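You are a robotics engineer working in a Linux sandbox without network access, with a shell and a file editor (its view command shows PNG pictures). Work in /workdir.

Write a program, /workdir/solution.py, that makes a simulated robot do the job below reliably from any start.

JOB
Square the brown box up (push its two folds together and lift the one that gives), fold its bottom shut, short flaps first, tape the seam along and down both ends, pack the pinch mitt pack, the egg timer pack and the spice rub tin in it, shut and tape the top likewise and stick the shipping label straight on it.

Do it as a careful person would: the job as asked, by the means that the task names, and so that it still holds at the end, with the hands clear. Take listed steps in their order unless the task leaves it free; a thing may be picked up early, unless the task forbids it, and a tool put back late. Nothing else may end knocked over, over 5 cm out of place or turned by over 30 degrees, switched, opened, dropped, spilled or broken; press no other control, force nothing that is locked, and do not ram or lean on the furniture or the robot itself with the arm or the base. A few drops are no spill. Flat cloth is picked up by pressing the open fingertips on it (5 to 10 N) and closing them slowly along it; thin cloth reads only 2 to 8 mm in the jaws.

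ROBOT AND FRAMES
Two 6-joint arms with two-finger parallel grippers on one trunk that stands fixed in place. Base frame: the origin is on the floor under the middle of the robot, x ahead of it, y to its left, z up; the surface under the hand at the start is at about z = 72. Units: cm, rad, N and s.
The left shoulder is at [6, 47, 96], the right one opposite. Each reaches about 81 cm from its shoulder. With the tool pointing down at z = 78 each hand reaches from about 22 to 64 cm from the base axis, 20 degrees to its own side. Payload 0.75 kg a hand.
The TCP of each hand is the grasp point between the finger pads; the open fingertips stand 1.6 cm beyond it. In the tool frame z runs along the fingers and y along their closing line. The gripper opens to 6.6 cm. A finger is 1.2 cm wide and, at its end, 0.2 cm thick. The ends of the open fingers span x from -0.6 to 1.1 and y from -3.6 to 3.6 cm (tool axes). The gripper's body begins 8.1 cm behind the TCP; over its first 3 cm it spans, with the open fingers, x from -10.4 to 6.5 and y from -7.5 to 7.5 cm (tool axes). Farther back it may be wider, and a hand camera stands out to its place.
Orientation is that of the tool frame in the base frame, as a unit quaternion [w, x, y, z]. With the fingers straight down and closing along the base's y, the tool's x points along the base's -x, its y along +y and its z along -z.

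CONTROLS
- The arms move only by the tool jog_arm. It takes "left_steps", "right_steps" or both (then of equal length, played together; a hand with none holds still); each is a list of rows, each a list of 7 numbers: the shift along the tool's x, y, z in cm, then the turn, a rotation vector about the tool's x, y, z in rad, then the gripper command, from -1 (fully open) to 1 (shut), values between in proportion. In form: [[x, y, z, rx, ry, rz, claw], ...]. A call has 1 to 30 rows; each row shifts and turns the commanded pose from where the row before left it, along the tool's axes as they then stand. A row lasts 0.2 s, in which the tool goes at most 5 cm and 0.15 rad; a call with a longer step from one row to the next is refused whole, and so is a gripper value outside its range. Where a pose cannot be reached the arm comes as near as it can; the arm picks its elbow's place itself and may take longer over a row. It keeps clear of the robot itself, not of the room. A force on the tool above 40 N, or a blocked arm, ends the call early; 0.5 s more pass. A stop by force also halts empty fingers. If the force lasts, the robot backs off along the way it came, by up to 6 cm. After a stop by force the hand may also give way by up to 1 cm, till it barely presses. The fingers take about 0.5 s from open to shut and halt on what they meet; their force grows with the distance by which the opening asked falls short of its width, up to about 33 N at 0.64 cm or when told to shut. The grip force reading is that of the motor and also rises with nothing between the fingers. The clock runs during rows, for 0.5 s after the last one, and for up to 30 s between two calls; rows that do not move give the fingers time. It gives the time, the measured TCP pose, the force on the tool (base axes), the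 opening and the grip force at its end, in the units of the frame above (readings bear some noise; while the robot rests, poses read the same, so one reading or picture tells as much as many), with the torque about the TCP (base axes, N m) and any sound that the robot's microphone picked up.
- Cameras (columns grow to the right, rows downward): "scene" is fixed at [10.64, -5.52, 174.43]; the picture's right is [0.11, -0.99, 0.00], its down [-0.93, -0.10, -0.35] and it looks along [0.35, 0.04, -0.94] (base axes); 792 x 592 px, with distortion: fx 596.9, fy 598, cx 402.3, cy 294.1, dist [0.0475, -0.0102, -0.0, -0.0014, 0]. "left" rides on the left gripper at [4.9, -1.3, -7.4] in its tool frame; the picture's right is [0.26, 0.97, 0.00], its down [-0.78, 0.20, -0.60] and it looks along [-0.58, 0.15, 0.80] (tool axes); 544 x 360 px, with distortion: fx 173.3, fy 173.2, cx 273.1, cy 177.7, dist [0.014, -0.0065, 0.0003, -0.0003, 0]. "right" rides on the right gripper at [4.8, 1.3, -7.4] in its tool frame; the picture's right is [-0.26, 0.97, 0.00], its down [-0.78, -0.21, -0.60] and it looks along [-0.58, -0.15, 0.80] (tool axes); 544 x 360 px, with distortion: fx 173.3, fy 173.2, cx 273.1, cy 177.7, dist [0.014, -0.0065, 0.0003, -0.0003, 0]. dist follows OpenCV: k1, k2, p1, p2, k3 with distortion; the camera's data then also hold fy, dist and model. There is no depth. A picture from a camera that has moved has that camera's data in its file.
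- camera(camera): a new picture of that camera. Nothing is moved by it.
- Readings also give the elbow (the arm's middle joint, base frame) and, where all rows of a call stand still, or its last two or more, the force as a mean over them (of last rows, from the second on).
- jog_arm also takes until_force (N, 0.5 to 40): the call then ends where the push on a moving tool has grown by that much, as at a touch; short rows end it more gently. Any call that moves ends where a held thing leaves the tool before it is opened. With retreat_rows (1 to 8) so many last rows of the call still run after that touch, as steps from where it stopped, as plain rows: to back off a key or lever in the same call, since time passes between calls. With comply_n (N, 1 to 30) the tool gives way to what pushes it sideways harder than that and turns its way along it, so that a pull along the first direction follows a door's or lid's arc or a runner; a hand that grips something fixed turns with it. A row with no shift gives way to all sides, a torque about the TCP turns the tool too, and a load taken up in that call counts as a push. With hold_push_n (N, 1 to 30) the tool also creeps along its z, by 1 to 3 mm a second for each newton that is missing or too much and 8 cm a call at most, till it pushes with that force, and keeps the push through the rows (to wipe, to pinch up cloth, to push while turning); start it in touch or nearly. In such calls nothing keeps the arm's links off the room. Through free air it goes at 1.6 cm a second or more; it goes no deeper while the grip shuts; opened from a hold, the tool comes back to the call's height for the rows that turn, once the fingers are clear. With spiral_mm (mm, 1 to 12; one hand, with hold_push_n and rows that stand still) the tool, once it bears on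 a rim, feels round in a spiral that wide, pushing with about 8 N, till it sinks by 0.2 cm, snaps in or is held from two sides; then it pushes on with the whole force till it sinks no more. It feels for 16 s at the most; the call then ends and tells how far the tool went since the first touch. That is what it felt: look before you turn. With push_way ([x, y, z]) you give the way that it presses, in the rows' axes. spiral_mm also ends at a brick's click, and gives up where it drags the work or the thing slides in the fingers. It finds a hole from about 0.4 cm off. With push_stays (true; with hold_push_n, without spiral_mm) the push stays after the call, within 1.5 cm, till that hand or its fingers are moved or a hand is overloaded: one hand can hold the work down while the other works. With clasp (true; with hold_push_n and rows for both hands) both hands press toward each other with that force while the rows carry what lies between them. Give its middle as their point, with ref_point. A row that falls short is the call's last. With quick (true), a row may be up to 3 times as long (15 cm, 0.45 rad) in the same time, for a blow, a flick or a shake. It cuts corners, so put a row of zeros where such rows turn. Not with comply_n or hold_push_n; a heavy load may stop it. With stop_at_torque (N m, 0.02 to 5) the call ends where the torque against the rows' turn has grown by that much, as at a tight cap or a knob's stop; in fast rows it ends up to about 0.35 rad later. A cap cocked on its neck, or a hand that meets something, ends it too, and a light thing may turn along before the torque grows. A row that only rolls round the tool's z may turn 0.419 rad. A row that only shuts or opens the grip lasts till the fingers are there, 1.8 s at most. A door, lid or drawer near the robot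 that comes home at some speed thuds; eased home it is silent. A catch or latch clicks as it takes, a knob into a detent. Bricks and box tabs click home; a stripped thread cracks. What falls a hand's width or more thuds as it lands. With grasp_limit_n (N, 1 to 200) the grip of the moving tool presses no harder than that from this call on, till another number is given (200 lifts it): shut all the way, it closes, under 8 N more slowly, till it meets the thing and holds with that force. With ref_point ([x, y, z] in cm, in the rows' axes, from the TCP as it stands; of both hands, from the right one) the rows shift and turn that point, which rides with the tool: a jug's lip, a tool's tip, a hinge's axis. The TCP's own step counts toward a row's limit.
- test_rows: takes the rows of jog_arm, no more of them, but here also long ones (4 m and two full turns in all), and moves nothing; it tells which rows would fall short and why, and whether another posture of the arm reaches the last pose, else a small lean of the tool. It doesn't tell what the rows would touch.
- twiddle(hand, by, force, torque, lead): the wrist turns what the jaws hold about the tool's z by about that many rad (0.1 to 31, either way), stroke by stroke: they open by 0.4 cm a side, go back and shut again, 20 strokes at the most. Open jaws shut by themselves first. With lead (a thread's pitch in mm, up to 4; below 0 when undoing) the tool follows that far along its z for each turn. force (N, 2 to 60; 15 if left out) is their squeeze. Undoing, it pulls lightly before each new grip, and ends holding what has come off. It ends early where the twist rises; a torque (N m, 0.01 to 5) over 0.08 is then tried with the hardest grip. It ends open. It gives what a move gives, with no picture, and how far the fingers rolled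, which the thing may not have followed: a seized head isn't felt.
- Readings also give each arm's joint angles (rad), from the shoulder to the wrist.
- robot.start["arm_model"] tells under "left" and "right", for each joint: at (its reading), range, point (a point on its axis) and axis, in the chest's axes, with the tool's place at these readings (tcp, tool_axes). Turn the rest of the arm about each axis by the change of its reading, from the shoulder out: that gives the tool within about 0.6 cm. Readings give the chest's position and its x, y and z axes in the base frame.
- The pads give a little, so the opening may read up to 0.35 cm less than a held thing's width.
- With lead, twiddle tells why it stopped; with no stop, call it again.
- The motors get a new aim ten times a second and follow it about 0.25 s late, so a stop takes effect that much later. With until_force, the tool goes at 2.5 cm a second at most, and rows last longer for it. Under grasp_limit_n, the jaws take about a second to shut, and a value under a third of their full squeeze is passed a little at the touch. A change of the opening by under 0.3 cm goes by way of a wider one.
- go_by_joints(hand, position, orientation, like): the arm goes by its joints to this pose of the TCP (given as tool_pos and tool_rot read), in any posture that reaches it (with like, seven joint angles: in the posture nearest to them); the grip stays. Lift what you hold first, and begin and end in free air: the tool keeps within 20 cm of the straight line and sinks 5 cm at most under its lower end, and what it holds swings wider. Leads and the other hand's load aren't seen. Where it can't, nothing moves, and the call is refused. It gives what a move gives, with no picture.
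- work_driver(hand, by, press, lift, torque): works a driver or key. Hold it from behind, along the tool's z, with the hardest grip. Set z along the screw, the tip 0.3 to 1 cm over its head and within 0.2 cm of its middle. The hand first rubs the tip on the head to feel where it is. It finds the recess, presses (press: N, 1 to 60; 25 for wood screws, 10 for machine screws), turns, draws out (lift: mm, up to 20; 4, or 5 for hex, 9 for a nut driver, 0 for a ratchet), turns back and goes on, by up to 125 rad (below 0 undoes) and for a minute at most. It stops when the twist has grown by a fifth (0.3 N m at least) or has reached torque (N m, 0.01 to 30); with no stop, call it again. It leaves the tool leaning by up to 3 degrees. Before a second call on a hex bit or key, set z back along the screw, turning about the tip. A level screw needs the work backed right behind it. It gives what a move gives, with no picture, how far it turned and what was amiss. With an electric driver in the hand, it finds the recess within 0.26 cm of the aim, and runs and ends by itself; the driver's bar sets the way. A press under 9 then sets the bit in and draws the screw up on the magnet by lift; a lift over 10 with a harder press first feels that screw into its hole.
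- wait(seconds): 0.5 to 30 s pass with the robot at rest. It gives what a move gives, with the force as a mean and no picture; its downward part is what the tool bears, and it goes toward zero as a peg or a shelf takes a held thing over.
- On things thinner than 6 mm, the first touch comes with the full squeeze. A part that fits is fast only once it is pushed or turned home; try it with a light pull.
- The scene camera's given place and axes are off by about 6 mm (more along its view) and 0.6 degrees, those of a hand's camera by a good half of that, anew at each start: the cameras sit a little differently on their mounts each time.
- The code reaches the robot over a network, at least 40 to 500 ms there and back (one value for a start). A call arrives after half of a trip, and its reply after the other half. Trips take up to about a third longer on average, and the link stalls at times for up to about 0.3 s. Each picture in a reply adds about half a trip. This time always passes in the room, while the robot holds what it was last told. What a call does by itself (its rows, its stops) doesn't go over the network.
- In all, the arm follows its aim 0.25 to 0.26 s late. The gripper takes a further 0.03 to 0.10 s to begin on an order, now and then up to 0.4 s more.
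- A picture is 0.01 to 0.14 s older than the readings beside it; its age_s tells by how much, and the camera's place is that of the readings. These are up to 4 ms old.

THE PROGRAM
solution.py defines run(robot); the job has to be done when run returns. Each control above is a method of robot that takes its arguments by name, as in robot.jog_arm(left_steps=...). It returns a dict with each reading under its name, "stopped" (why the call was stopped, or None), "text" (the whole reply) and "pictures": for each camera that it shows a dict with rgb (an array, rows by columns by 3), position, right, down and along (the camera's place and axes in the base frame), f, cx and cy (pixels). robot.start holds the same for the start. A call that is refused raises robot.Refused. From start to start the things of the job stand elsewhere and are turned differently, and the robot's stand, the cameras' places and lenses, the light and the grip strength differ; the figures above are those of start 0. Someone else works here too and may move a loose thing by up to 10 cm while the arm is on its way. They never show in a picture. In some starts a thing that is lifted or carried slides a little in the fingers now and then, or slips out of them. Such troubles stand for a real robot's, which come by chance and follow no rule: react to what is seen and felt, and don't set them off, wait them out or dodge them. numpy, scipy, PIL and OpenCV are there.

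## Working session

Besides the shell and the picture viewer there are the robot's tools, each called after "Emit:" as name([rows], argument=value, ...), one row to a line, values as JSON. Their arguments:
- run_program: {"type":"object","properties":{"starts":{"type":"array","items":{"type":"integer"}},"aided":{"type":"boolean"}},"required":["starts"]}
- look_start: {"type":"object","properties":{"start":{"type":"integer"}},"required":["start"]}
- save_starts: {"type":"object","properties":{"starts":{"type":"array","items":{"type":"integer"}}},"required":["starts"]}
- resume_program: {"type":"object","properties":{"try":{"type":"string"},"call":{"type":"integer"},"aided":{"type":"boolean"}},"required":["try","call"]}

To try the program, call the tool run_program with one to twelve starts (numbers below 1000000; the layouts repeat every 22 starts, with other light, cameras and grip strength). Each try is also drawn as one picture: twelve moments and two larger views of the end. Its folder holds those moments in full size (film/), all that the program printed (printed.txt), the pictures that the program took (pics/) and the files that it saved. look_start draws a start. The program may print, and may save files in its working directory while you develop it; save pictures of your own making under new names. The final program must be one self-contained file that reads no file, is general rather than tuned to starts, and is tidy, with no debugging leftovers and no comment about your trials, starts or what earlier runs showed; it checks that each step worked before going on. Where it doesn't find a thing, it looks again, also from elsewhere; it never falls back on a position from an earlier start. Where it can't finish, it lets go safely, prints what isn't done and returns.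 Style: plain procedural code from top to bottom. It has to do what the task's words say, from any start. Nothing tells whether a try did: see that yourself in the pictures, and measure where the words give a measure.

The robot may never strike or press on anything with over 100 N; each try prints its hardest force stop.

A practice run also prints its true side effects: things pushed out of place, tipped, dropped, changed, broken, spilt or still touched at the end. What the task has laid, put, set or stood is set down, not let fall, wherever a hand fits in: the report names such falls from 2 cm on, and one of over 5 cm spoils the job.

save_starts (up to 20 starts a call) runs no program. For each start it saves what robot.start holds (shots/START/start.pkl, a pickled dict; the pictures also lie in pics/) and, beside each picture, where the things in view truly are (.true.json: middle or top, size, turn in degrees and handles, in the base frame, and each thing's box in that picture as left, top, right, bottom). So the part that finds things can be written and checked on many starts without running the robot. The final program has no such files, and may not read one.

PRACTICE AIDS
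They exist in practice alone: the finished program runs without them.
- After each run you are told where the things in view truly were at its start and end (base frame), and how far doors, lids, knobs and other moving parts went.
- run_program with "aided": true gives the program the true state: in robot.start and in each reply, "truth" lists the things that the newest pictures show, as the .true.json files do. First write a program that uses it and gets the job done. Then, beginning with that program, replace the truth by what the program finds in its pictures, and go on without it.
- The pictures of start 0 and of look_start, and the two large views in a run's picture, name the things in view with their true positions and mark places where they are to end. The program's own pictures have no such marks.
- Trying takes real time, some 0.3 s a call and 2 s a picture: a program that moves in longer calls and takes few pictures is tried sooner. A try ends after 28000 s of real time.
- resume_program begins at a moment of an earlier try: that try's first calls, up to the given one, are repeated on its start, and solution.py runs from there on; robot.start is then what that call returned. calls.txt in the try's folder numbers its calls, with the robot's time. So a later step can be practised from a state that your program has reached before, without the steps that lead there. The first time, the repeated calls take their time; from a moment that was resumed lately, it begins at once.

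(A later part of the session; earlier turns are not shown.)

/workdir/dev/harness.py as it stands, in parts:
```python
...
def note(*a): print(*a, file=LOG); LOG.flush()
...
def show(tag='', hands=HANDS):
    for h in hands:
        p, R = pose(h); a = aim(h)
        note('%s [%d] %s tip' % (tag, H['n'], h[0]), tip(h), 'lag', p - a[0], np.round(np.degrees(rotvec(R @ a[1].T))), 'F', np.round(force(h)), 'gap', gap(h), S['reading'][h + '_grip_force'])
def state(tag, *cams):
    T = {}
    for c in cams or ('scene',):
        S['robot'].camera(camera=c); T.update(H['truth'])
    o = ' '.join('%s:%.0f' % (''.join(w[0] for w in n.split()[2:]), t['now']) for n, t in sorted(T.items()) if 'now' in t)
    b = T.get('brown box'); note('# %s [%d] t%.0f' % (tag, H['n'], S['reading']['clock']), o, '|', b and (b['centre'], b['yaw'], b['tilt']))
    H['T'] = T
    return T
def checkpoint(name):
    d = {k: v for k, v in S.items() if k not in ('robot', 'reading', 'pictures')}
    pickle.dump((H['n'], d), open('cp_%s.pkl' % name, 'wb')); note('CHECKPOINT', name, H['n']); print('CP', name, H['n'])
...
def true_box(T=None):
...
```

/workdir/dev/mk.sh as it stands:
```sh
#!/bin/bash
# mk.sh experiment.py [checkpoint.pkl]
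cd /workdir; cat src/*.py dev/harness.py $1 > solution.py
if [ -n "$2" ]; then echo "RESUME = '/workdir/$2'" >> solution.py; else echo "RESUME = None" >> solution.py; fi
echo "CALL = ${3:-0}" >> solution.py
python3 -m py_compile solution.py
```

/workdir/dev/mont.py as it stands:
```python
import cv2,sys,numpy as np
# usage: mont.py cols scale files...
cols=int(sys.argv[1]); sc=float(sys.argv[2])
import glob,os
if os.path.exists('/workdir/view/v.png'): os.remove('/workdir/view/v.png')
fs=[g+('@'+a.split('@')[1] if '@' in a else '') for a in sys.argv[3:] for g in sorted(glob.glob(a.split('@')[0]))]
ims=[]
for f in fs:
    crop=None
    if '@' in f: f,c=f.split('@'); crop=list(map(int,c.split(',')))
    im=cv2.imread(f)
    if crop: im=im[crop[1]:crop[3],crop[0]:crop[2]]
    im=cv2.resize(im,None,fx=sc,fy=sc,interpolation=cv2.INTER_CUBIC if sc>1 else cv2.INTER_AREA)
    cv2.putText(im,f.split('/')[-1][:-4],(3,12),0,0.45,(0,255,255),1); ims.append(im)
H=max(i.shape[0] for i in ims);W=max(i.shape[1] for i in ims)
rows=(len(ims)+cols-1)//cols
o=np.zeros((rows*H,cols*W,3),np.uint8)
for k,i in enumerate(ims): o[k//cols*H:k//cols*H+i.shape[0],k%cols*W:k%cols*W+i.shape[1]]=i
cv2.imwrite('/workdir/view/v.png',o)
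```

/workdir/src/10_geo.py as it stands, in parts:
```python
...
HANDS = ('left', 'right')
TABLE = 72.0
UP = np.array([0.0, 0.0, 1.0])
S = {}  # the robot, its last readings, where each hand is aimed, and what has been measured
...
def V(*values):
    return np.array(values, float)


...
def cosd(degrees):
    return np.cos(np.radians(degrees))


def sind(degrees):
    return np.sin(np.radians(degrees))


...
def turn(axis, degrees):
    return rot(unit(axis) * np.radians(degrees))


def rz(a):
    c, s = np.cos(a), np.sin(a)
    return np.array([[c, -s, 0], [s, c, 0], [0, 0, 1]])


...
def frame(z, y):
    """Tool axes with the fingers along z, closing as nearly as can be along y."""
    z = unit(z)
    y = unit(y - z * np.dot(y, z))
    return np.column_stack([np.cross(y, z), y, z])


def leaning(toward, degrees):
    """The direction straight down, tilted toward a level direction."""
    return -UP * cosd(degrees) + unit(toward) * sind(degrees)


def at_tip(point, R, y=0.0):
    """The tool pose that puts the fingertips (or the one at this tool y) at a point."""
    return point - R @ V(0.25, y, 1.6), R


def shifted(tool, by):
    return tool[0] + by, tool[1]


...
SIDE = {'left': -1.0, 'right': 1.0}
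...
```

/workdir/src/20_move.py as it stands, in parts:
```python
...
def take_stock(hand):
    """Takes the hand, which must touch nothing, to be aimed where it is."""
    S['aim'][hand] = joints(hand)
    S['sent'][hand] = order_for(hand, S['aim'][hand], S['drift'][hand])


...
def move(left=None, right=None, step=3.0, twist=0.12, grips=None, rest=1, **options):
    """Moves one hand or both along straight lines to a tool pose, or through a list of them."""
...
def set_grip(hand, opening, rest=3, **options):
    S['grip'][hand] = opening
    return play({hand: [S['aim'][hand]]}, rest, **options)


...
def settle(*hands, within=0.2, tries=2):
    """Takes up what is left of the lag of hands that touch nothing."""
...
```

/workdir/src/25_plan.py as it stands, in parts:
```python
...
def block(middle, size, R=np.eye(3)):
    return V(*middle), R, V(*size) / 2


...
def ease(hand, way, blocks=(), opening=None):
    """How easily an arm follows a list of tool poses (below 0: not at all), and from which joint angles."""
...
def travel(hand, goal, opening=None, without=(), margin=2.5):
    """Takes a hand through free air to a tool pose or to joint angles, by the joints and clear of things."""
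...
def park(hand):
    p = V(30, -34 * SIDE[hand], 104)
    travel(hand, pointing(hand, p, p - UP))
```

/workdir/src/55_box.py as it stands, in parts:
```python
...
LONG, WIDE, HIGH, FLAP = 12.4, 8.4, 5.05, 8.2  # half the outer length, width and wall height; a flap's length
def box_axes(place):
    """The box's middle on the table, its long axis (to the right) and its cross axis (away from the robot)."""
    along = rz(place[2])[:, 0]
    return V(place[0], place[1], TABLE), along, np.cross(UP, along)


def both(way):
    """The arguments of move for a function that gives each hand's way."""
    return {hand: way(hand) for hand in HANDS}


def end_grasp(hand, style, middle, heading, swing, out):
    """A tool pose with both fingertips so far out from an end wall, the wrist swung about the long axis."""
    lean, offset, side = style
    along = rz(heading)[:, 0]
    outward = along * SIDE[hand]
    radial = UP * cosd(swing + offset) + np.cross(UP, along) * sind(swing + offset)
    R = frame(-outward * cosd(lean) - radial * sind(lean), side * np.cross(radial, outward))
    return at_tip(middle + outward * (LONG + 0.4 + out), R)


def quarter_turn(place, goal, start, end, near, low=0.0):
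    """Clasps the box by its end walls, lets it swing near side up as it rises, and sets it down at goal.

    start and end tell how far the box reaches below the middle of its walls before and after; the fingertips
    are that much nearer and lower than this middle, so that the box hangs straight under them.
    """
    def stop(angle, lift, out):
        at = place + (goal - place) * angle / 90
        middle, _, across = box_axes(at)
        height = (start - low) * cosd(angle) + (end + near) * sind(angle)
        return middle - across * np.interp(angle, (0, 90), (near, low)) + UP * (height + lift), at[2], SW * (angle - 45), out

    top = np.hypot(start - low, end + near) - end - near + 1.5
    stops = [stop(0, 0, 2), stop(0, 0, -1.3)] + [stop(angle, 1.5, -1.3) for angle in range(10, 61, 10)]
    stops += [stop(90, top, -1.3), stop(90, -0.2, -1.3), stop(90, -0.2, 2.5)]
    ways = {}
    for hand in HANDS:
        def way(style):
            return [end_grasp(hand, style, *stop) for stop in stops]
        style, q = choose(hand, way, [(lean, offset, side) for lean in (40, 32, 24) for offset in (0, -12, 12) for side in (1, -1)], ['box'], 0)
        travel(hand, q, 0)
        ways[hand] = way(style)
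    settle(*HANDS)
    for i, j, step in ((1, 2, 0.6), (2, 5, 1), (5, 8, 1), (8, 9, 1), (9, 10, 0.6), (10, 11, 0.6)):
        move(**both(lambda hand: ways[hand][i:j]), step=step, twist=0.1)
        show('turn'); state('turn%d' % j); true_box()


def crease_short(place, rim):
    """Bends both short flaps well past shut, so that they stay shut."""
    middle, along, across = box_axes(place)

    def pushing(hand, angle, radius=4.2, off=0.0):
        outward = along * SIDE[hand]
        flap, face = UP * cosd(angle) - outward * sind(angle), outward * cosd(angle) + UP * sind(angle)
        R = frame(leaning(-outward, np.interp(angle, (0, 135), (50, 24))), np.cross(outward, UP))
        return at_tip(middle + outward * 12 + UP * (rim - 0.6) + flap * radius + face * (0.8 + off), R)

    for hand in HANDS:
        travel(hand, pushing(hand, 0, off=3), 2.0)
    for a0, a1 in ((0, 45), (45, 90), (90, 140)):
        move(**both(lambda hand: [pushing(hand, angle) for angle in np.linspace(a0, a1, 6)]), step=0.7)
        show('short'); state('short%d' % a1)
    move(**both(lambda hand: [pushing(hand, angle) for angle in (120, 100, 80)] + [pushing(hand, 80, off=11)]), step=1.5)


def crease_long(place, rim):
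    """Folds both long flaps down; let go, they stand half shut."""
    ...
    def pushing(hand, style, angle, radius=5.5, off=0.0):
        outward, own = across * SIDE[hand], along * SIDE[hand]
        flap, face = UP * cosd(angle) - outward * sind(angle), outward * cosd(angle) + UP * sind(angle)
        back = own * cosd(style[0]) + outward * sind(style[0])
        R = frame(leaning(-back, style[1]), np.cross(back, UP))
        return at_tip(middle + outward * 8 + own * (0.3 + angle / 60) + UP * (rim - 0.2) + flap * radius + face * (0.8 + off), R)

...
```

```bash
cd /workdir && python3 - <<'E'
p='src/55_box.py'; s=open(p).read()
i=s.index('def end_grasp'); j=s.index('def quarter_turn')
s=s[:i]+'''def end_grasp(hand, style, middle, heading, swing, out):
    """An open hand with one fingertip so far out from an end wall and the other, which keeps it square, a little more."""
    lean, offset, side = style
    along = rz(heading)[:, 0]
    outward = along * SIDE[hand]
    radial = UP * cosd(swing + offset) + np.cross(UP, along) * sind(swing + offset)
    spread = np.cross(radial, along)
    R = turn(np.cross(spread, outward), 3) @ frame(-outward * cosd(lean) - radial * sind(lean), side * SIDE[hand] * spread)
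    return at_tip(middle + outward * (LONG + 0.4 + out), R, -3.4 * side * SIDE[hand])


'''+s[j:]
s=s.replace("SW * (angle - 45)","angle - 45").replace("['box'], 0)\n        travel(hand, q, 0)\n        ways","['box'], 6.6)\n        travel(hand, q, 6.6)\n        ways")
s=s.replace("stop(angle, 1.5, -1.3) for angle in range(10, 61, 10)]\n    stops += [stop(90, top, -1.3),","stop(angle, 1.5, -1.3) for angle in range(10, 61, 10)]\n    stops += [stop(75, top + 0.3, -1.3), stop(90, top, -1.3),")
s=s.replace("(8, 9, 1), (9, 10, 0.6), (10, 11, 0.6))","(8, 10, 1), (10, 11, 0.6), (11, 12, 0.6))")
s=s.replace("((0, 45), (45, 90), (90, 140))","((0, 45), (45, 90), (90, 155))").replace("(0, 135), (50, 24)","(0, 150), (50, 15)")
s=s.replace('''    for hand in HANDS:
        travel(hand, pushing(hand, 0, off=3), 2.0)''','''    for hand in HANDS:
        travel(hand, ease(hand, [pushing(hand, 0, off=3)] + [pushing(hand, angle) for angle in range(0, 156, 15)])[1], 2.0)''')
open(p,'w').write(s)
E
cat > dev/e12.py <<'E'
def experiment():
    for h in HANDS: take_stock(h)
    state('0'); place = true_box(); goal = V(37, -13, -np.pi / 2)
    S['room']['box'] = [block((*place[:2], 80.4), (24.8, 26.4, 16.8), rz(place[2]))]
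    S['room']['tray'] = [block((41.4, 23.9, 74), (13, 25, 5), rz(np.radians(43)))]
    S['room']['gun'] = [block((42.2, -50.3, 75), (30.7, 12.5, 5.8), rz(np.radians(-7)))]
    quarter_turn(place, goal, WIDE, HIGH + FLAP, 3.3); place = true_box(); checkpoint('stood')
    S['room']['box'] = [block((*place[:2], 85.2), (24.8, 16.8, 26.4), rz(place[2]))]
    crease_short(place, 18.3); state('short'); place = true_box(); checkpoint('short')
    crease_long(place, 18.3); state('long'); place = true_box(); checkpoint('long')
E
dev/mk.sh dev/e12.py runs/015_start3/cp_open.pkl 77
```

```text
(no output)
```

Emit:
resume_program(try="017_start3", call=77, aided=true)

```text
start 3: the program ran to its end; ended at 230 s after 41 calls; force stops 1, the hardest at 40 N; side effects: none; picture: runs/029_start3/film.png
truly, at the start (base frame, cm): brown box middle [39.9, -10.8, 72.2], turned -73.0 degrees; pinch mitt pack middle [47.4, 15.0, 74.4], turned 37.0 degrees; brown box inside top [35.6, -12.2, 80.3], turned -73.0 degrees; egg timer pack middle [41.5, 21.8, 74.2], turned 41.0 degrees; spice rub tin middle [35.5, 28.8, 74.4], turned 41.0 degrees; shipping label middle [66.6, 18.4, 79.5], turned -83.0 degrees; brown box left bottom flap middle [30.3, -9.6, 72.8], turned to 0.0 degrees (shut 90.0, open 0.0); prize tray middle [41.5, 21.8, 72.4], turned 41.0 degrees; brown box left wall middle [38.7, -7.0, 72.8], turned to 2.0 degrees (shut 90.0, open 0.0); brown box front bottom flap middle [31.2, -13.6, 72.2], turned to 0.0 degrees (shut 90.0, open 0.0); brown box left top flap middle [47.0, -4.4, 72.8], turned to 0.0 degrees (shut 90.0, open 0.0); brown box front top flap middle [48.6, -8.1, 72.2], turned to 0.0 degrees (shut 90.0, open 0.0); brown box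 back bottom flap middle [35.9, -28.8, 73.1], turned to 0.0 degrees (shut 90.0, open 0.0); brown box back wall middle [44.7, -26.1, 73.1], turned to 178.0 degrees (shut 90.0, open 0.0); brown box back top flap middle [53.4, -23.4, 73.1], turned to 0.0 degrees (shut 90.0, open 0.0); brown box right bottom flap middle [37.5, -32.5, 72.5], turned to -0.0 degrees (shut 90.0, open 0.0)
truly, at the end (base frame, cm): brown box middle [29.8, -11.0, 85.1], turned -106.0 degrees; pinch mitt pack middle [47.5, 17.2, 74.4], turned 39.0 degrees; egg timer pack middle [41.4, 23.8, 74.2], turned 42.0 degrees; spice rub tin middle [35.2, 30.6, 74.4], turned 42.0 degrees; shipping label middle [66.6, 18.4, 79.5], turned -83.0 degrees; brown box back bottom flap middle [45.3, -15.9, 94.3], turned to 1.4 degrees (shut 90.0, open 0.0); brown box front bottom flap middle [29.9, -11.0, 94.3], turned to 1.4 degrees (shut 90.0, open 0.0); brown box back wall middle [45.4, -15.9, 85.1], turned to 91.2 degrees (shut 90.0, open 0.0); brown box right bottom flap middle [35.3, -21.4, 90.7], turned to 76.9 degrees (shut 90.0, open 0.0); brown box left bottom flap middle [39.8, -5.6, 90.7], turned to 78.2 degrees (shut 90.0, open 0.0); brown box right wall middle [34.1, -25.1, 85.1], turned to 88.8 degrees (shut 90.0, open 0.0); brown box left wall middle [41.0, -1.8, 85.1], turned to 88.8 degrees (shut 90.0, open 0.0); brown box back top flap middle [45.4, -15.9, 76.0], turned to 0.3 degrees (shut 90.0, open 0.0); brown box front top flap middle [29.8, -11.0, 76.0], turned to 1.2 degrees (shut 90.0, open 0.0); brown box left top flap middle [41.0, -1.8, 76.4], turned to 1.2 degrees (shut 90.0, open 0.0); brown box right top flap middle [34.1, -25.1, 76.4], turned to -0.0 degrees (shut 90.0, open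 0.0)
truly, parts that move: brown box left bottom flap turns from 90 (shut) to 0 (open) degrees: 0 at the start, 0 to 146.2 on the way, 78.2 at the end; brown box left wall turns from 90 (shut) to 0 (open) degrees: 2 at the start, 2 to 91.4 on the way, 88.8 at the end; brown box front bottom flap turns from 90 (shut) to 0 (open) degrees: 0 at the start, -2.3 to 13.1 on the way, 1.4 at the end; brown box left top flap turns from 90 (shut) to 0 (open) degrees: 0 at the start, 0 to 1.3 on the way, 1.2 at the end; brown box front top flap turns from 90 (shut) to 0 (open) degrees: 0 at the start, 0 to 3.8 on the way, 1.2 at the end; brown box back bottom flap turns from 90 (shut) to 0 (open) degrees: 0 at the start, 0 to 13.4 on the way, 1.4 at the end; brown box back wall turns from 90 (shut) to 0 (open) degrees: 178 at the start, 88.6 to 178 on the way, 91.2 at the end; brown box back top flap turns from 90 (shut) to 0 (open) degrees: 0 at the start, -2.7 to 13.3 on the way, 0.3 at the end
CP stood 96
CP short 110
CP long 118
```

```bash
cd /workdir && dev/L 200
```

```text
runs/029_start3
# 0 [78] t141 bbf:0 btf:-0 bw:89 fbf:1 lbf:0 ltf:1 lw:91 rbf:-0 rtf:-0 rw:91 | ([40.6, -6.5, 72.2], -76.0, 0)
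   true box [40.55 -6.35 80.4 ] -76.5 dz 0.0
   choose left (np.float64(0.9027762705248358), (32, 0, -1))
   choose right (np.float64(0.9759206506402919), (40, 0, 1))
turn [85] l tip [37.3   5.41 82.75] lag [ 0.34  0.6  -0.06] [ 0. -0.  1.] F [-7. 14.  9.] gap 6.53 0.0
turn [85] r tip [ 43.69 -19.5   82.85] lag [ 1.22 -1.57  0.05] [-0. -1. -2.] F [-6. -9.  2.] gap 6.56 0.1
# turn2 [86] t159 bbf:0 btf:-0 bw:94 fbf:1 ftf:0 lbf:0 ltf:1 lw:86 rbf:-0 rtf:-0 rw:86 | ([41.3, -6.5, 72.2], -75.0, 0)
   true box [41.4  -7.   80.35] -75.3 dz -0.1
turn [87] l tip [39.14  4.   89.35] lag [ 0.52  0.84 -0.55] [ 1. -0.  1.] F [-1.  4. -9.] gap 6.62 0.1
turn [87] r tip [ 43.13 -21.4   89.44] lag [ 0.82 -1.45 -0.47] [-1. -1. -1.] F [ 1. -6. -8.] gap 6.62 0.0
# turn5 [88] t163 bbf:0 btf:-0 bw:94 fbf:1 lbf:0 ltf:1 lw:86 rbf:-0 rtf:-0 rw:86 | ([35.6, -9.1, 80.1], -82.0, 37)
   true box [40.55 -8.95 86.55] -81.7 dz -0.1
turn [89] l tip [40.27  2.08 90.79] lag [ 0.8   1.04 -0.35] [ 1. -1.  1.] F [-10.  14.   2.] gap 6.61 0.0
turn [89] r tip [ 42.   -23.61  90.69] lag [ 0.69 -1.35 -0.44] [-1. -1. -1.] F [-12.  -8.  -0.] gap 6.62 0.0
# turn8 [90] t165 bbf:0 btf:-0 bw:93 fbf:1 lbf:0 ltf:1 lw:87 rbf:-0 rtf:-0 rw:87 | ([31.6, -11.1, 85.5], -87.0, 67)
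   true box [ 39.15 -11.15  88.65] -86.9 dz -0.3
turn [91] l tip [40.4  -0.11 89.03] lag [ 0.97  1.21 -0.61] [ 1. -1.  1.] F [-13.  15.   2.] gap 6.59 0.0
turn [91] r tip [ 40.04 -25.86  89.27] lag [ 0.63 -1.18 -0.37] [-0. -1. -0.] F [-12.  -8.   2.] gap 6.62 0.1
# turn10 [92] t168 bbf:0 btf:-0 bw:93 fbf:1 lbf:0 ltf:1 lw:87 rbf:-0 rtf:-0 rw:87 | ([29.2, -12.6, 89.4], -91.0, 97)
   true box [ 37.3 -13.2  88.3] -91.4 dz 0.2
turn [93] l tip [40.42 -0.13 85.85] lag [ 1.    1.21 -0.1 ] [0. 0. 1.] F [-8. 14.  7.] gap 6.59 0.1
turn [93] r tip [ 40.01 -25.87  85.96] lag [ 0.59 -1.19  0.02] [-0. -1. -0.] F [-1. -8.  8.] gap 6.59 0.1
# turn11 [94] t171 bbf:0 btf:13 bw:92 fbf:1 lbf:0 ltf:1 lw:88 rbf:-0 rtf:-0 rw:88 | ([29.6, -12.6, 85.1], -92.0, 91)
   true box [ 37.75 -13.2   85.  ] -91.6 dz 0.0
turn [95] l tip [39.22  2.54 85.94] lag [-0.17  0.05 -0.01] [ 0.  0. -0.] F [12. -9. -8.] gap 6.59 0.1
turn [95] r tip [ 39.48 -28.59  85.79] lag [ 0.08 -0.11 -0.16] [-0. -0.  0.] F [ 8.  1. -6.] gap 6.58 0.0
# turn12 [96] t174 bbf:0 btf:0 bw:93 fbf:1 lbf:0 ltf:1 lw:87 rbf:-0 rtf:-0 rw:87 | ([29.3, -12.7, 85.1], -91.0, 90)
   true box [ 37.5  -13.15  85.1 ] -90.9 dz 0.0
   true box [ 37.5  -13.15  85.1 ] -90.9 dz 0.0
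CHECKPOINT stood 96
short [103] l tip [38.67 -2.77 93.5 ] lag [0.98 0.78 0.27] [ 0. -0.  1.] F [-10.  16.   1.] gap 2.03 0.1
short [103] r tip [ 38.18 -23.75  93.21] lag [ 0.81 -1.   -0.02] [-0. -0. -1.] F [-8. -9.  2.] gap 2.03 0.1
# short45 [104] t201 bbf:0 btf:4 bw:91 fbf:1 lbf:27 ltf:1 lw:89 rbf:32 rtf:-0 rw:89 | ([30.1, -13.3, 85.1], -92.0, 90)
short [105] l tip [38.55 -5.05 91.25] lag [0.9  0.32 0.74] [-1. -1.  1.] F [-9. 14.  4.] gap 1.98 0.0
short [105] r tip [ 38.2  -21.74  90.59] lag [ 0.8  -0.79  0.09] [-0. -1. -1.] F [-10.  -9.   5.] gap 2.03 0.0
# short90 [106] t204 bbf:0 btf:3 bw:91 fbf:1 lbf:71 ltf:1 lw:89 rbf:85 rtf:-0 rw:89 | ([30.0, -13.3, 85.1], -92.0, 90)
short [107] l tip [37.52 -4.18 86.71] lag [-0.14 -0.5   0.48] [-1. -0. -0.] F [ 2. -5.  6.] gap 2.01 0.0
short [107] r tip [ 37.35 -22.03  86.54] lag [-0.01  0.6   0.31] [ 1. -0.  0.] F [3. 5. 7.] gap 2.03 0.0
# short155 [108] t208 bbf:0 bw:90 fbf:-2 ftf:3 lbf:146 ltf:1 lw:90 rbf:144 rtf:-0 rw:90 | ([29.6, -13.3, 85.1], -92.0, 90)
# short [110] t212 bbf:0 bw:90 fbf:-2 ftf:2 lbf:79 ltf:1 lw:90 rbf:77 rtf:-0 rw:90 | ([29.6, -13.3, 85.1], -91.0, 90)
   true box [ 37.75 -13.5   85.1 ] -91.2 dz 0.0
CHECKPOINT short 110
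   choose left (np.float64(0.9890097223191837), (10, 48))
   choose right (np.float64(0.9832175782957621), (20, 48))
long [113] l tip [ 29.83 -13.96  95.33] lag [-3.57 -1.66  1.07] [-1.  1. -3.] F [-17.  16.   7.] gap 0.0 19.1
long [113] r tip [ 44.41 -16.17  95.44] lag [ 2.28 -1.49  1.19] [ 1. -2. -4.] F [23.  5.  6.] gap 0.04 17.5
# long8 [114] t222 bbf:12 btf:-0 bw:90 fbf:13 ftf:2 lbf:79 lw:90 rbf:78 rtf:-0 rw:90 | ([29.1, -13.8, 85.1], -98.0, 90)
   call 115 ['stopped in row 11 (right hand): the force on the tool passed its limit at 40 N (the readings are from after the stop); the commanded pose is now the measured one']
long [115] l tip [ 28.63 -14.93  93.36] lag [0. 0. 0.] [0. 0. 0.] F [-3.  3.  0.] gap 0.0 18.8
long [115] r tip [ 44.5  -17.17  93.33] lag [0. 0. 0.] [0. 0. 0.] F [-1.  0.  2.] gap 0.04 17.1
# long13 [116] t226 bbf:13 btf:-3 bw:90 fbf:10 ftf:4 lbf:79 lw:90 rbf:79 rtf:-0 rw:90 | ([28.8, -14.0, 85.1], -99.0, 90)
# long [118] t230 bbf:1 btf:0 bw:91 fbf:1 ftf:1 lbf:78 ltf:1 lw:89 rbf:77 rw:89 | ([29.8, -11.0, 85.1], -106.0, 90)
   true box [ 37.55 -13.45  85.1 ] -106.5 dz 0.0
CHECKPOINT long 118
```

```bash
cd /workdir
cat > dev/e13.py <<'E'
def experiment():
    state('0'); place = true_box(); middle, along, across = box_axes(place); rim = 18.3
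    def pushing(hand, angle, radius=4.2, off=0.0):
        outward = along * SIDE[hand]
        flap, face = UP * cosd(angle) - outward * sind(angle), outward * cosd(angle) + UP * sind(angle)
        R = frame(leaning(-outward, np.interp(angle, (0, 90, 150, 180), (50, 29, 12, -6))), np.cross(outward, UP))
        return at_tip(middle + outward * 12 + UP * (rim - 0.6) + flap * radius + face * (0.8 + off), R)
    for hand in HANDS:
        travel(hand, ease(hand, [pushing(hand, 0, off=3)] + [pushing(hand, angle) for angle in range(0, 181, 15)])[1], 2.0)
    def go(a0, a1, off=0): move(**both(lambda hand: [pushing(hand, angle, off=off) for angle in np.linspace(a0, a1, 8)]), step=0.7); state('at%d' % a1)
    go(0, 45); show(); go(45, 100); go(100, 100, 5); go(80, 150); show(); go(150, 60, 1); go(80, 150); S['robot'].wait(seconds=20); state('w'); go(150, 60, 1)
    go(80, 170); show(); go(170, 60, 1); go(80, 188); show(); go(180, 60, 1); S['robot'].wait(seconds=20); state('w')
    move(**both(lambda hand: pushing(hand, 80, off=11)), step=1.5); state('end'); checkpoint('short')
E
dev/mk.sh dev/e13.py runs/029_start3/cp_stood.pkl
```

```text
(no output)
```

Emit:
resume_program(try="029_start3", call=96, aided=true)

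```text
start 3: the program ran to its end; ended at 175 s after 1 calls; force stops 0; side effects: none; picture: runs/030_start3/film.png
truly, at the start (base frame, cm): brown box middle [39.9, -10.8, 72.2], turned -73.0 degrees; pinch mitt pack middle [47.4, 15.0, 74.4], turned 37.0 degrees; brown box inside top [35.6, -12.2, 80.3], turned -73.0 degrees; egg timer pack middle [41.5, 21.8, 74.2], turned 41.0 degrees; spice rub tin middle [35.5, 28.8, 74.4], turned 41.0 degrees; shipping label middle [66.6, 18.4, 79.5], turned -83.0 degrees; brown box left bottom flap middle [30.3, -9.6, 72.8], turned to 0.0 degrees (shut 90.0, open 0.0); prize tray middle [41.5, 21.8, 72.4], turned 41.0 degrees; brown box left wall middle [38.7, -7.0, 72.8], turned to 2.0 degrees (shut 90.0, open 0.0); brown box front bottom flap middle [31.2, -13.6, 72.2], turned to 0.0 degrees (shut 90.0, open 0.0); brown box left top flap middle [47.0, -4.4, 72.8], turned to 0.0 degrees (shut 90.0, open 0.0); brown box front top flap middle [48.6, -8.1, 72.2], turned to 0.0 degrees (shut 90.0, open 0.0); brown box back bottom flap middle [35.9, -28.8, 73.1], turned to 0.0 degrees (shut 90.0, open 0.0); brown box back wall middle [44.7, -26.1, 73.1], turned to 178.0 degrees (shut 90.0, open 0.0); brown box back top flap middle [53.4, -23.4, 73.1], turned to 0.0 degrees (shut 90.0, open 0.0); brown box right bottom flap middle [37.5, -32.5, 72.5], turned to -0.0 degrees (shut 90.0, open 0.0)
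truly, at the end (base frame, cm): brown box middle [29.2, -12.6, 85.1], turned -90.0 degrees; pinch mitt pack middle [47.5, 17.2, 74.4], turned 39.0 degrees; egg timer pack middle [41.4, 23.8, 74.2], turned 42.0 degrees; spice rub tin middle [35.2, 30.6, 74.4], turned 42.0 degrees; shipping label middle [66.6, 18.4, 79.5], turned -83.0 degrees; brown box left wall middle [37.5, -1.0, 85.1], turned to 86.5 degrees (shut 90.0, open 0.0); brown box right wall middle [37.3, -25.3, 85.1], turned to 86.5 degrees (shut 90.0, open 0.0); brown box left bottom flap middle [37.5, -1.0, 93.9], turned to 0.0 degrees (shut 90.0, open 0.0); brown box right bottom flap middle [37.3, -25.3, 93.9], turned to -0.0 degrees (shut 90.0, open 0.0); brown box right top flap middle [37.3, -25.3, 76.4], turned to -0.0 degrees (shut 90.0, open 0.0); brown box left top flap middle [37.5, -1.1, 76.4], turned to 1.2 degrees (shut 90.0, open 0.0); brown box back wall middle [45.6, -13.7, 85.1], turned to 93.5 degrees (shut 90.0, open 0.0); brown box back bottom flap middle [45.6, -13.7, 94.3], turned to 0.0 degrees (shut 90.0, open 0.0); brown box back top flap middle [45.5, -13.7, 76.0], turned to 1.1 degrees (shut 90.0, open 0.0); brown box front bottom flap middle [29.3, -12.6, 94.3], turned to 0.9 degrees (shut 90.0, open 0.0); brown box front top flap middle [29.2, -12.6, 76.0], turned to 0.2 degrees (shut 90.0, open 0.0)
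truly, parts that move: brown box left bottom flap turns from 90 (shut) to 0 (open) degrees: 0 at the start, 0 to 0 on the way, 0 at the end; brown box left wall turns from 90 (shut) to 0 (open) degrees: 2 at the start, 2 to 91.4 on the way, 86.5 at the end; brown box front bottom flap turns from 90 (shut) to 0 (open) degrees: 0 at the start, 0 to 0.9 on the way, 0.9 at the end; brown box left top flap turns from 90 (shut) to 0 (open) degrees: 0 at the start, 0 to 1.3 on the way, 1.2 at the end; brown box front top flap turns from 90 (shut) to 0 (open) degrees: 0 at the start, 0 to 0.4 on the way, 0.2 at the end; brown box back bottom flap turns from 90 (shut) to 0 (open) degrees: 0 at the start, 0 to 0 on the way, 0 at the end; brown box back wall turns from 90 (shut) to 0 (open) degrees: 178 at the start, 88.6 to 178 on the way, 93.5 at the end; brown box back top flap turns from 90 (shut) to 0 (open) degrees: 0 at the start, -0.3 to 13.8 on the way, 1.1 at the end
periment
    travel(hand, ease(hand, [pushing(hand, 0, off=3)] + [pushing(hand, angle) for angle in range(0, 181, 15)])[1], 2.0)
    ~~~~~~^^^^^^^^^^^^^^^^^^^^^^^^^^^^^^^^^^^^^^^^^^^^^^^^^^^^^^^^^^^^^^^^^^^^^^^^^^^^^^^^^^^^^^^^^^^^^^^^^^^^^^^^^^^^^
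  File "solution.py", line 473, in travel
    end = min(goals, key=lambda q: np.abs(q - start).sum() + abs(q[3]))
  File "solution.py", line 473, in <lambda>
    end = min(goals, key=lambda q: np.abs(q - start).sum() + abs(q[3]))
                                          ~~^~~~~~~
TypeError: unsupported operand type(s) for -: 'NoneType' and 'float'
```

```bash
cd /workdir && dev/L 200
```

```text
runs/030_start3
# 0 [97] t174 bbf:0 btf:1 bw:94 fbf:1 lbf:0 ltf:1 lw:86 rbf:-0 rtf:-0 rw:86 | ([29.2, -12.6, 85.1], -90.0, 90)
   true box [ 37.4  -13.15  85.1 ] -90.5 dz 0.0
Traceback (most recent call last):
  File "solution.py", line 915, in run
    experiment()
    ~~~~~~~~~~^^
  File "solution.py", line 935, in experiment
    travel(hand, ease(hand, [pushing(hand, 0, off=3)] + [pushing(hand, angle) for angle in range(0, 181, 15)])[1], 2.0)
    ~~~~~~^^^^^^^^^^^^^^^^^^^^^^^^^^^^^^^^^^^^^^^^^^^^^^^^^^^^^^^^^^^^^^^^^^^^^^^^^^^^^^^^^^^^^^^^^^^^^^^^^^^^^^^^^^^^^
  File "solution.py", line 473, in travel
    end = min(goals, key=lambda q: np.abs(q - start).sum() + abs(q[3]))
  File "solution.py", line 473, in <lambda>
    end = min(goals, key=lambda q: np.abs(q - start).sum() + abs(q[3]))
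                                          ~~^~~~~~~
TypeError: unsupported operand type(s) for -: 'NoneType' and 'float'
```

```bash
cd /workdir && sed -i 's/(50, 29, 12, -6)/(50, 29, 14, -6 if hand == "right" else 14)/' dev/e13.py && dev/mk.sh dev/e13.py runs/029_start3/cp_stood.pkl
```

```text
(no output)
```

Emit:
resume_program(try="029_start3", call=96, aided=true)

```text
start 3: the program ran to its end; ended at 286 s after 33 calls; force stops 0; side effects: none; picture: runs/031_start3/film.png
truly, at the start (base frame, cm): brown box middle [39.9, -10.8, 72.2], turned -73.0 degrees; pinch mitt pack middle [47.4, 15.0, 74.4], turned 37.0 degrees; brown box inside top [35.6, -12.2, 80.3], turned -73.0 degrees; egg timer pack middle [41.5, 21.8, 74.2], turned 41.0 degrees; spice rub tin middle [35.5, 28.8, 74.4], turned 41.0 degrees; shipping label middle [66.6, 18.4, 79.5], turned -83.0 degrees; brown box left bottom flap middle [30.3, -9.6, 72.8], turned to 0.0 degrees (shut 90.0, open 0.0); prize tray middle [41.5, 21.8, 72.4], turned 41.0 degrees; brown box left wall middle [38.7, -7.0, 72.8], turned to 2.0 degrees (shut 90.0, open 0.0); brown box front bottom flap middle [31.2, -13.6, 72.2], turned to 0.0 degrees (shut 90.0, open 0.0); brown box left top flap middle [47.0, -4.4, 72.8], turned to 0.0 degrees (shut 90.0, open 0.0); brown box front top flap middle [48.6, -8.1, 72.2], turned to 0.0 degrees (shut 90.0, open 0.0); brown box back bottom flap middle [35.9, -28.8, 73.1], turned to 0.0 degrees (shut 90.0, open 0.0); brown box back wall middle [44.7, -26.1, 73.1], turned to 178.0 degrees (shut 90.0, open 0.0); brown box back top flap middle [53.4, -23.4, 73.1], turned to 0.0 degrees (shut 90.0, open 0.0); brown box right bottom flap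 middle [37.5, -32.5, 72.5], turned to -0.0 degrees (shut 90.0, open 0.0)
truly, at the end (base frame, cm): brown box middle [28.8, -12.7, 85.1], turned -89.0 degrees; brown box inside top [37.0, -12.6, 89.6], turned -89.0 degrees; egg timer pack middle [41.4, 23.8, 74.2], turned 42.0 degrees; spice rub tin middle [35.2, 30.6, 74.4], turned 42.0 degrees; shipping label middle [66.6, 18.4, 79.5], turned -83.0 degrees; brown box left bottom flap middle [36.8, -4.8, 89.6], turned to 93.1 degrees (shut 90.0, open 0.0); brown box right bottom flap middle [37.2, -21.1, 89.1], turned to 100.6 degrees (shut 90.0, open 0.0); brown box back bottom flap middle [45.2, -13.1, 94.3], turned to -0.1 degrees (shut 90.0, open 0.0); brown box front bottom flap middle [28.7, -12.7, 94.3], turned to -1.4 degrees (shut 90.0, open 0.0); brown box right wall middle [37.1, -25.1, 85.1], turned to 87.9 degrees (shut 90.0, open 0.0); brown box left wall middle [36.9, -0.7, 85.1], turned to 87.9 degrees (shut 90.0, open 0.0); brown box back wall middle [45.2, -13.1, 85.1], turned to 92.1 degrees (shut 90.0, open 0.0); brown box right top flap middle [37.1, -25.1, 76.4], turned to -0.0 degrees (shut 90.0, open 0.0); brown box left top flap middle [36.9, -0.8, 76.4], turned to 1.2 degrees (shut 90.0, open 0.0); brown box back top flap middle [45.1, -13.1, 76.0], turned to 0.9 degrees (shut 90.0, open 0.0); brown box front top flap middle [28.9, -12.7, 76.0], turned to 1.1 degrees (shut 90.0, open 0.0)
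truly, parts that move: brown box left bottom flap turns from 90 (shut) to 0 (open) degrees: 0 at the start, 0 to 155.2 on the way, 93.1 at the end; brown box left wall turns from 90 (shut) to 0 (open) degrees: 2 at the start, 2 to 89.1 on the way, 87.9 at the end; brown box front bottom flap turns from 90 (shut) to 0 (open) degrees: 0 at the start, -1.8 to 0.9 on the way, -1.4 at the end; brown box left top flap turns from 90 (shut) to 0 (open) degrees: 0 at the start, 0 to 1.2 on the way, 1.2 at the end; brown box front top flap turns from 90 (shut) to 0 (open) degrees: 0 at the start, -0.5 to 1.7 on the way, 1.1 at the end; brown box back bottom flap turns from 90 (shut) to 0 (open) degrees: 0 at the start, -0.1 to 0 on the way, -0.1 at the end; brown box back wall turns from 90 (shut) to 0 (open) degrees: 178 at the start, 90.9 to 178 on the way, 92.1 at the end; brown box back top flap turns from 90 (shut) to 0 (open) degrees: 0 at the start, 0 to 3.3 on the way, 0.9 at the end
CP short 129
```

```bash
cd /workdir && dev/L 200
```

```text
runs/031_start3
# 0 [97] t174 bbf:0 btf:1 bw:94 fbf:1 ftf:0 lbf:0 ltf:1 lw:86 rbf:-0 rtf:-0 rw:86 | ([29.2, -12.6, 85.1], -90.0, 90)
   true box [ 37.4  -13.15  85.1 ] -90.5 dz 0.0
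# at45 [103] t193 bbf:0 btf:3 bw:91 fbf:1 ftf:-0 lbf:29 ltf:1 lw:89 rbf:30 rtf:-0 rw:89 | ([29.9, -13.3, 85.1], -91.0, 90)
 [103] l tip [38.35 -2.82 93.47] lag [0.85 0.73 0.24] [-0. -0.  1.] F [-8. 15.  2.] gap 2.0 0.7
 [103] r tip [ 38.29 -23.75  93.25] lag [ 0.93 -1.    0.02] [-0. -0. -1.] F [-9. -9.  4.] gap 2.04 0.0
# at100 [105] t196 bbf:0 btf:3 bw:91 fbf:1 ftf:-0 lbf:85 ltf:1 lw:89 rbf:96 rtf:-0 rw:89 | ([29.8, -13.3, 85.1], -91.0, 90)
# at100 [107] t201 bbf:0 btf:1 bw:91 fbf:1 ftf:0 lbf:47 ltf:1 lw:89 rbf:51 rtf:-0 rw:89 | ([29.5, -13.7, 85.1], -90.0, 90)
# at150 [109] t206 bbf:0 btf:0 bw:91 fbf:-1 ftf:2 lbf:141 ltf:1 lw:89 rbf:141 rtf:-0 rw:89 | ([29.3, -13.5, 85.1], -89.0, 90)
 [109] l tip [37.07 -4.5  86.99] lag [-0.42 -0.53  0.52] [-1. -0. -0.] F [-10.  13.   1.] gap 1.99 0.1
 [109] r tip [ 37.37 -21.91  86.55] lag [0.03 0.43 0.08] [ 0. -0.  0.] F [-9. -3.  1.] gap 2.05 0.2
# at60 [111] t210 bbf:0 btf:0 bw:91 fbf:-1 ftf:1 lbf:76 ltf:1 lw:89 rbf:76 rtf:-0 rw:89 | ([29.4, -13.6, 85.1], -89.0, 90)
# at150 [113] t215 bbf:0 btf:1 bw:92 fbf:-2 ftf:1 lbf:142 ltf:1 lw:88 rbf:142 rtf:-0 rw:88 | ([29.5, -13.5, 85.1], -89.0, 90)
# w [115] t215 bbf:0 btf:1 bw:92 fbf:-2 ftf:1 lbf:142 ltf:1 lw:88 rbf:141 rtf:-0 rw:88 | ([29.5, -13.5, 85.1], -89.0, 90)
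# at60 [117] t241 bbf:0 btf:1 bw:92 fbf:-2 ftf:1 lbf:87 ltf:1 lw:88 rbf:86 rtf:-0 rw:88 | ([29.5, -13.5, 85.1], -89.0, 90)
# at170 [119] t246 bbf:0 btf:1 bw:92 fbf:-2 ftf:2 lbf:155 ltf:1 lw:88 rbf:164 rtf:-0 rw:88 | ([29.4, -13.3, 85.1], -89.0, 90)
 [119] l tip [36.88 -3.52 86.4 ] lag [-0.61 -0.82  0.7 ] [-1. -0. -1.] F [ 12. -22.   1.] gap 1.98 0.0
 [119] r tip [ 37.48 -23.19  85.71] lag [0.15 0.43 0.01] [ 1. -0.  0.] F [-6. -4.  1.] gap 2.05 0.0
# at60 [121] t251 bbf:0 btf:1 bw:92 fbf:-2 ftf:2 lbf:91 ltf:1 lw:88 rbf:94 rtf:-0 rw:88 | ([29.4, -13.3, 85.1], -89.0, 90)
# at188 [123] t256 bbf:0 btf:0 bw:92 fbf:-2 ftf:2 lbf:155 ltf:1 lw:88 rbf:172 rtf:-0 rw:88 | ([28.8, -12.6, 85.2], -89.0, 90)
 [123] l tip [36.33 -3.07 86.05] lag [-1.17 -1.66  0.61] [-2. -0. -1.] F [ 12. -26.  -0.] gap 2.01 0.1
 [123] r tip [ 37.02 -23.2   85.68] lag [-0.31  1.7   0.26] [ 2. -1.  1.] F [-7.  1.  2.] gap 2.05 0.1
# at60 [125] t261 bbf:-0 btf:1 bw:92 fbf:-1 ftf:1 lbf:93 ltf:1 lw:88 rbf:101 rtf:-0 rw:88 | ([28.8, -12.7, 85.1], -89.0, 90)
# w [127] t261 bbf:-0 btf:1 bw:92 fbf:-1 ftf:1 lbf:93 ltf:1 lw:88 rbf:101 rtf:-0 rw:88 | ([28.8, -12.7, 85.1], -89.0, 90)
# end [129] t285 bbf:-0 btf:1 bw:92 fbf:-1 ftf:1 lbf:93 ltf:1 lw:88 rbf:101 rtf:-0 rw:88 | ([28.8, -12.7, 85.1], -89.0, 90)
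CHECKPOINT short 129
```

```bash
cd /workdir
cat > src/60_gun.py <<'E'


# ---------------------------------------------------------------- the tape gun
# Its axes: u from the handle to the head, v to the left and w up, as it lies on the table.

ROLLER, ROLL, GRIP = V(14.2, -5.2, 0), V(3.6, 0.8, 0), V(-4.5, -1.7, 0)
GUN_TO_TOOL = np.diag([-1.0, 1, -1])


def gun_points():
    angles = np.linspace(0, 2 * np.pi, 16, endpoint=False)
    ring = np.stack([np.cos(angles), np.sin(angles), 0 * angles], 1)
    return np.vstack([ROLLER + 1.2 * ring + V(0, 0, w) for w in (-2.9, 2.6)] + [ROLL + 5.5 * ring + V(0, 0, w) for w in (-2.5, 2.5)]
                     + [[(u, v, w) for v in (-2.8, -0.6) for u, w in ((-3.5, -2.9), (-15.3, -1.5), (-15.3, 1.5))]])


GUN = gun_points()


def gun_tool(roller, G):
    """The tool pose that puts the held gun's roller at a point, with the gun's axes G."""
    return roller + G @ (GRIP - ROLLER), G @ GUN_TO_TOOL


def upright(heading, lean):
    """The gun's axes when it stands on its roller and leans toward a level heading (rad), the way it is drawn."""
    way = rz(heading)[:, 0]
    u, w = -UP * cosd(lean) - way * sind(lean), np.cross(UP, way)
    return np.column_stack([u, np.cross(w, u), w])


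def roll_over(p, G0):
    """Tool poses that roll the gun up from its side, its head resting on the table."""
    way = []
    for angle in range(0, 91, 10):
        G = G0 @ turn((1, 0, 0), angle) @ turn((0, 0, 1), -np.interp(angle, (45, 90), (0, 20)))
        height = max(-((GUN - GRIP) @ G.T)[:, 2].min(), 0) if angle else p[2] - TABLE
        way.append((V(p[0], p[1], TABLE + height) - G0[:, 1] * 3 * angle / 90, G @ GUN_TO_TOOL))
    return way


def take_gun(middle, heading):
    G0 = rz(heading)
    p = middle + G0 @ V(-4.5, -1.5, -0.3)
    way = roll_over(p, G0)
    way.append((way[-1][0] + UP * 17 + G0[:, 0] * 6, upright(heading + np.pi, 20) @ GUN_TO_TOOL))
    above = shifted(way[0], UP * 7)
    travel('right', ease('right', [above] + way)[1], 5.0)
    move(right=shifted(way[0], UP * 3), step=1.5)
    settle('right')
    move(right=way[0], step=1)
    settle('right')
    set_grip('right', 0)
    move(right=way[1:-1], step=1, twist=0.08)
    move(right=way[-1], step=1.5, twist=0.1)
    S['held']['right'] = (GUN - GRIP) @ GUN_TO_TOOL
E
cat > dev/e14.py <<'E'
def experiment():
    state('0'); place = true_box()
    crease_long(place, 18.3); state('long'); place = true_box()
    park('left')
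    take_gun(V(42.2, -50.3, 74.9), np.radians(-7)); show('gun', ['right']); state('gun'); note(S['aim']); checkpoint('gun')
E
dev/mk.sh dev/e14.py runs/031_start3/cp_short.pkl
```

```text
(no output)
```

Emit:
resume_program(try="031_start3", call=129, aided=true)

```text
start 3: the program ran to its end; ended at 329 s after 19 calls; force stops 0; side effects: parcel gun is still touched; picture: runs/032_start3/film.png
truly, at the start (base frame, cm): brown box middle [39.9, -10.8, 72.2], turned -73.0 degrees; pinch mitt pack middle [47.4, 15.0, 74.4], turned 37.0 degrees; brown box inside top [35.6, -12.2, 80.3], turned -73.0 degrees; egg timer pack middle [41.5, 21.8, 74.2], turned 41.0 degrees; spice rub tin middle [35.5, 28.8, 74.4], turned 41.0 degrees; shipping label middle [66.6, 18.4, 79.5], turned -83.0 degrees; brown box left bottom flap middle [30.3, -9.6, 72.8], turned to 0.0 degrees (shut 90.0, open 0.0); prize tray middle [41.5, 21.8, 72.4], turned 41.0 degrees; brown box left wall middle [38.7, -7.0, 72.8], turned to 2.0 degrees (shut 90.0, open 0.0); brown box front bottom flap middle [31.2, -13.6, 72.2], turned to 0.0 degrees (shut 90.0, open 0.0); brown box left top flap middle [47.0, -4.4, 72.8], turned to 0.0 degrees (shut 90.0, open 0.0); brown box front top flap middle [48.6, -8.1, 72.2], turned to 0.0 degrees (shut 90.0, open 0.0); brown box back bottom flap middle [35.9, -28.8, 73.1], turned to 0.0 degrees (shut 90.0, open 0.0); brown box back wall middle [44.7, -26.1, 73.1], turned to 178.0 degrees (shut 90.0, open 0.0); brown box back top flap middle [53.4, -23.4, 73.1], turned to 0.0 degrees (shut 90.0, open 0.0); brown box right bottom flap middle [37.5, -32.5, 72.5], turned to -0.0 degrees (shut 90.0, open 0.0)
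truly, at the end (base frame, cm): brown box middle [32.5, -10.9, 85.1], turned -102.0 degrees; brown box inside top [40.5, -12.6, 89.6], turned -102.0 degrees; egg timer pack middle [41.4, 23.8, 74.2], turned 42.0 degrees; spice rub tin middle [35.2, 30.6, 74.4], turned 42.0 degrees; shipping label middle [66.6, 18.4, 79.5], turned -83.0 degrees; red tape gun middle [45.9, -55.9, 95.5], turned -3.0 degrees; brown box right wall middle [37.9, -24.8, 85.1], turned to 87.6 degrees (shut 90.0, open 0.0); prize tray middle [41.4, 23.9, 72.4], turned 43.0 degrees; brown box right bottom flap middle [38.9, -20.9, 89.1], turned to 100.2 degrees (shut 90.0, open 0.0); brown box right top flap middle [37.9, -24.8, 76.4], turned to -0.0 degrees (shut 90.0, open 0.0); brown box back bottom flap middle [45.4, -14.3, 93.0], turned to 47.4 degrees (shut 90.0, open 0.0); brown box left wall middle [42.9, -1.0, 85.1], turned to 87.6 degrees (shut 90.0, open 0.0); brown box back wall middle [48.3, -14.9, 85.1], turned to 92.4 degrees (shut 90.0, open 0.0); brown box left bottom flap middle [41.9, -4.9, 89.6], turned to 92.7 degrees (shut 90.0, open 0.0)
truly, parts that move: brown box left bottom flap turns from 90 (shut) to 0 (open) degrees: 0 at the start, 0 to 155.4 on the way, 92.7 at the end; brown box left wall turns from 90 (shut) to 0 (open) degrees: 2 at the start, 2 to 92.1 on the way, 87.6 at the end; brown box front bottom flap turns from 90 (shut) to 0 (open) degrees: 0 at the start, -1.7 to 28.1 on the way, 11.9 at the end; brown box left top flap turns from 90 (shut) to 0 (open) degrees: 0 at the start, 0 to 1.2 on the way, 1.2 at the end; brown box front top flap turns from 90 (shut) to 0 (open) degrees: 0 at the start, -8.4 to 1.8 on the way, -0.8 at the end; brown box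 back bottom flap turns from 90 (shut) to 0 (open) degrees: 0 at the start, 0 to 90.5 on the way, 47.4 at the end; brown box back wall turns from 90 (shut) to 0 (open) degrees: 178 at the start, 87.9 to 178 on the way, 92.4 at the end; brown box back top flap turns from 90 (shut) to 0 (open) degrees: 0 at the start, 0 to 11.8 on the way, 1.3 at the end
CP gun 148
```

```bash
cd /workdir && dev/L 200; python3 dev/mont.py 4 0.7 "runs/032_start3/*_scene.png@100,0,700,520"
```

```text
runs/032_start3
# 0 [130] t285 bbf:0 btf:1 bw:92 fbf:-2 ftf:1 lbf:93 ltf:1 lw:88 rbf:100 rtf:-0 rw:88 | ([28.8, -12.7, 85.1], -89.0, 90)
   true box [ 37.05 -12.9   85.1 ] -89.3 dz 0.0
   choose left (np.float64(0.9253839387574473), (10, 48))
   choose right (np.float64(0.9832768013633262), (20, 48))
long [133] l tip [ 29.91 -13.3   95.12] lag [-2.78 -1.45  0.85] [-1.  0. -3.] F [-10.   8.   7.] gap 0.01 19.2
long [133] r tip [ 42.88 -14.66  95.19] lag [ 1.45 -0.71  0.94] [ 1. -1. -2.] F [20.  6.  4.] gap 0.01 16.8
# long8 [134] t295 bbf:21 btf:1 bw:88 fbf:18 ftf:1 lbf:93 ltf:1 lw:92 rbf:100 rtf:-0 rw:92 | ([28.3, -12.6, 85.1], -99.0, 90)
long [135] l tip [ 31.91 -13.16  92.3 ] lag [-2.65 -2.13  2.32] [-2. -2. -4.] F [-1. -8. 16.] gap 0.01 18.9
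long [135] r tip [ 40.28 -14.88  90.6 ] lag [ 0.73 -0.07  0.66] [ 1. -1. -1.] F [ 4.  2. 10.] gap 0.01 17.3
# long13 [136] t298 bbf:90 btf:12 bw:92 fbf:28 ftf:-8 lbf:93 ltf:1 lw:88 rbf:100 rtf:-0 rw:88 | ([30.7, -12.5, 85.1], -96.0, 90)
# long [138] t302 bbf:47 btf:2 bw:92 fbf:12 ftf:-1 lbf:93 ltf:1 lw:88 rbf:100 rtf:-0 rw:88 | ([32.5, -10.7, 85.1], -101.0, 90)
   true box [ 40.5  -12.55  85.1 ] -101.4 dz 0.0
gun [147] r tip [ 43.19 -53.23  99.48] lag [-0.06  0.12 -0.63] [-0.  2. -0.] F [ -0.   0. -14.] gap 2.17 24.0
# gun [148] t328 bbf:47 bw:92 lbf:93 lw:88 rbf:100 rtf:-0 rw:88 | ([32.5, -10.9, 85.1], -102.0, 90)
{'left': array([ 0.5 , -0.28,  1.94, -0.  ,  1.49,  0.  ]), 'right': array([-0.66,  0.56,  1.66,  1.16,  2.02,  0.41])}
CHECKPOINT gun 148
```

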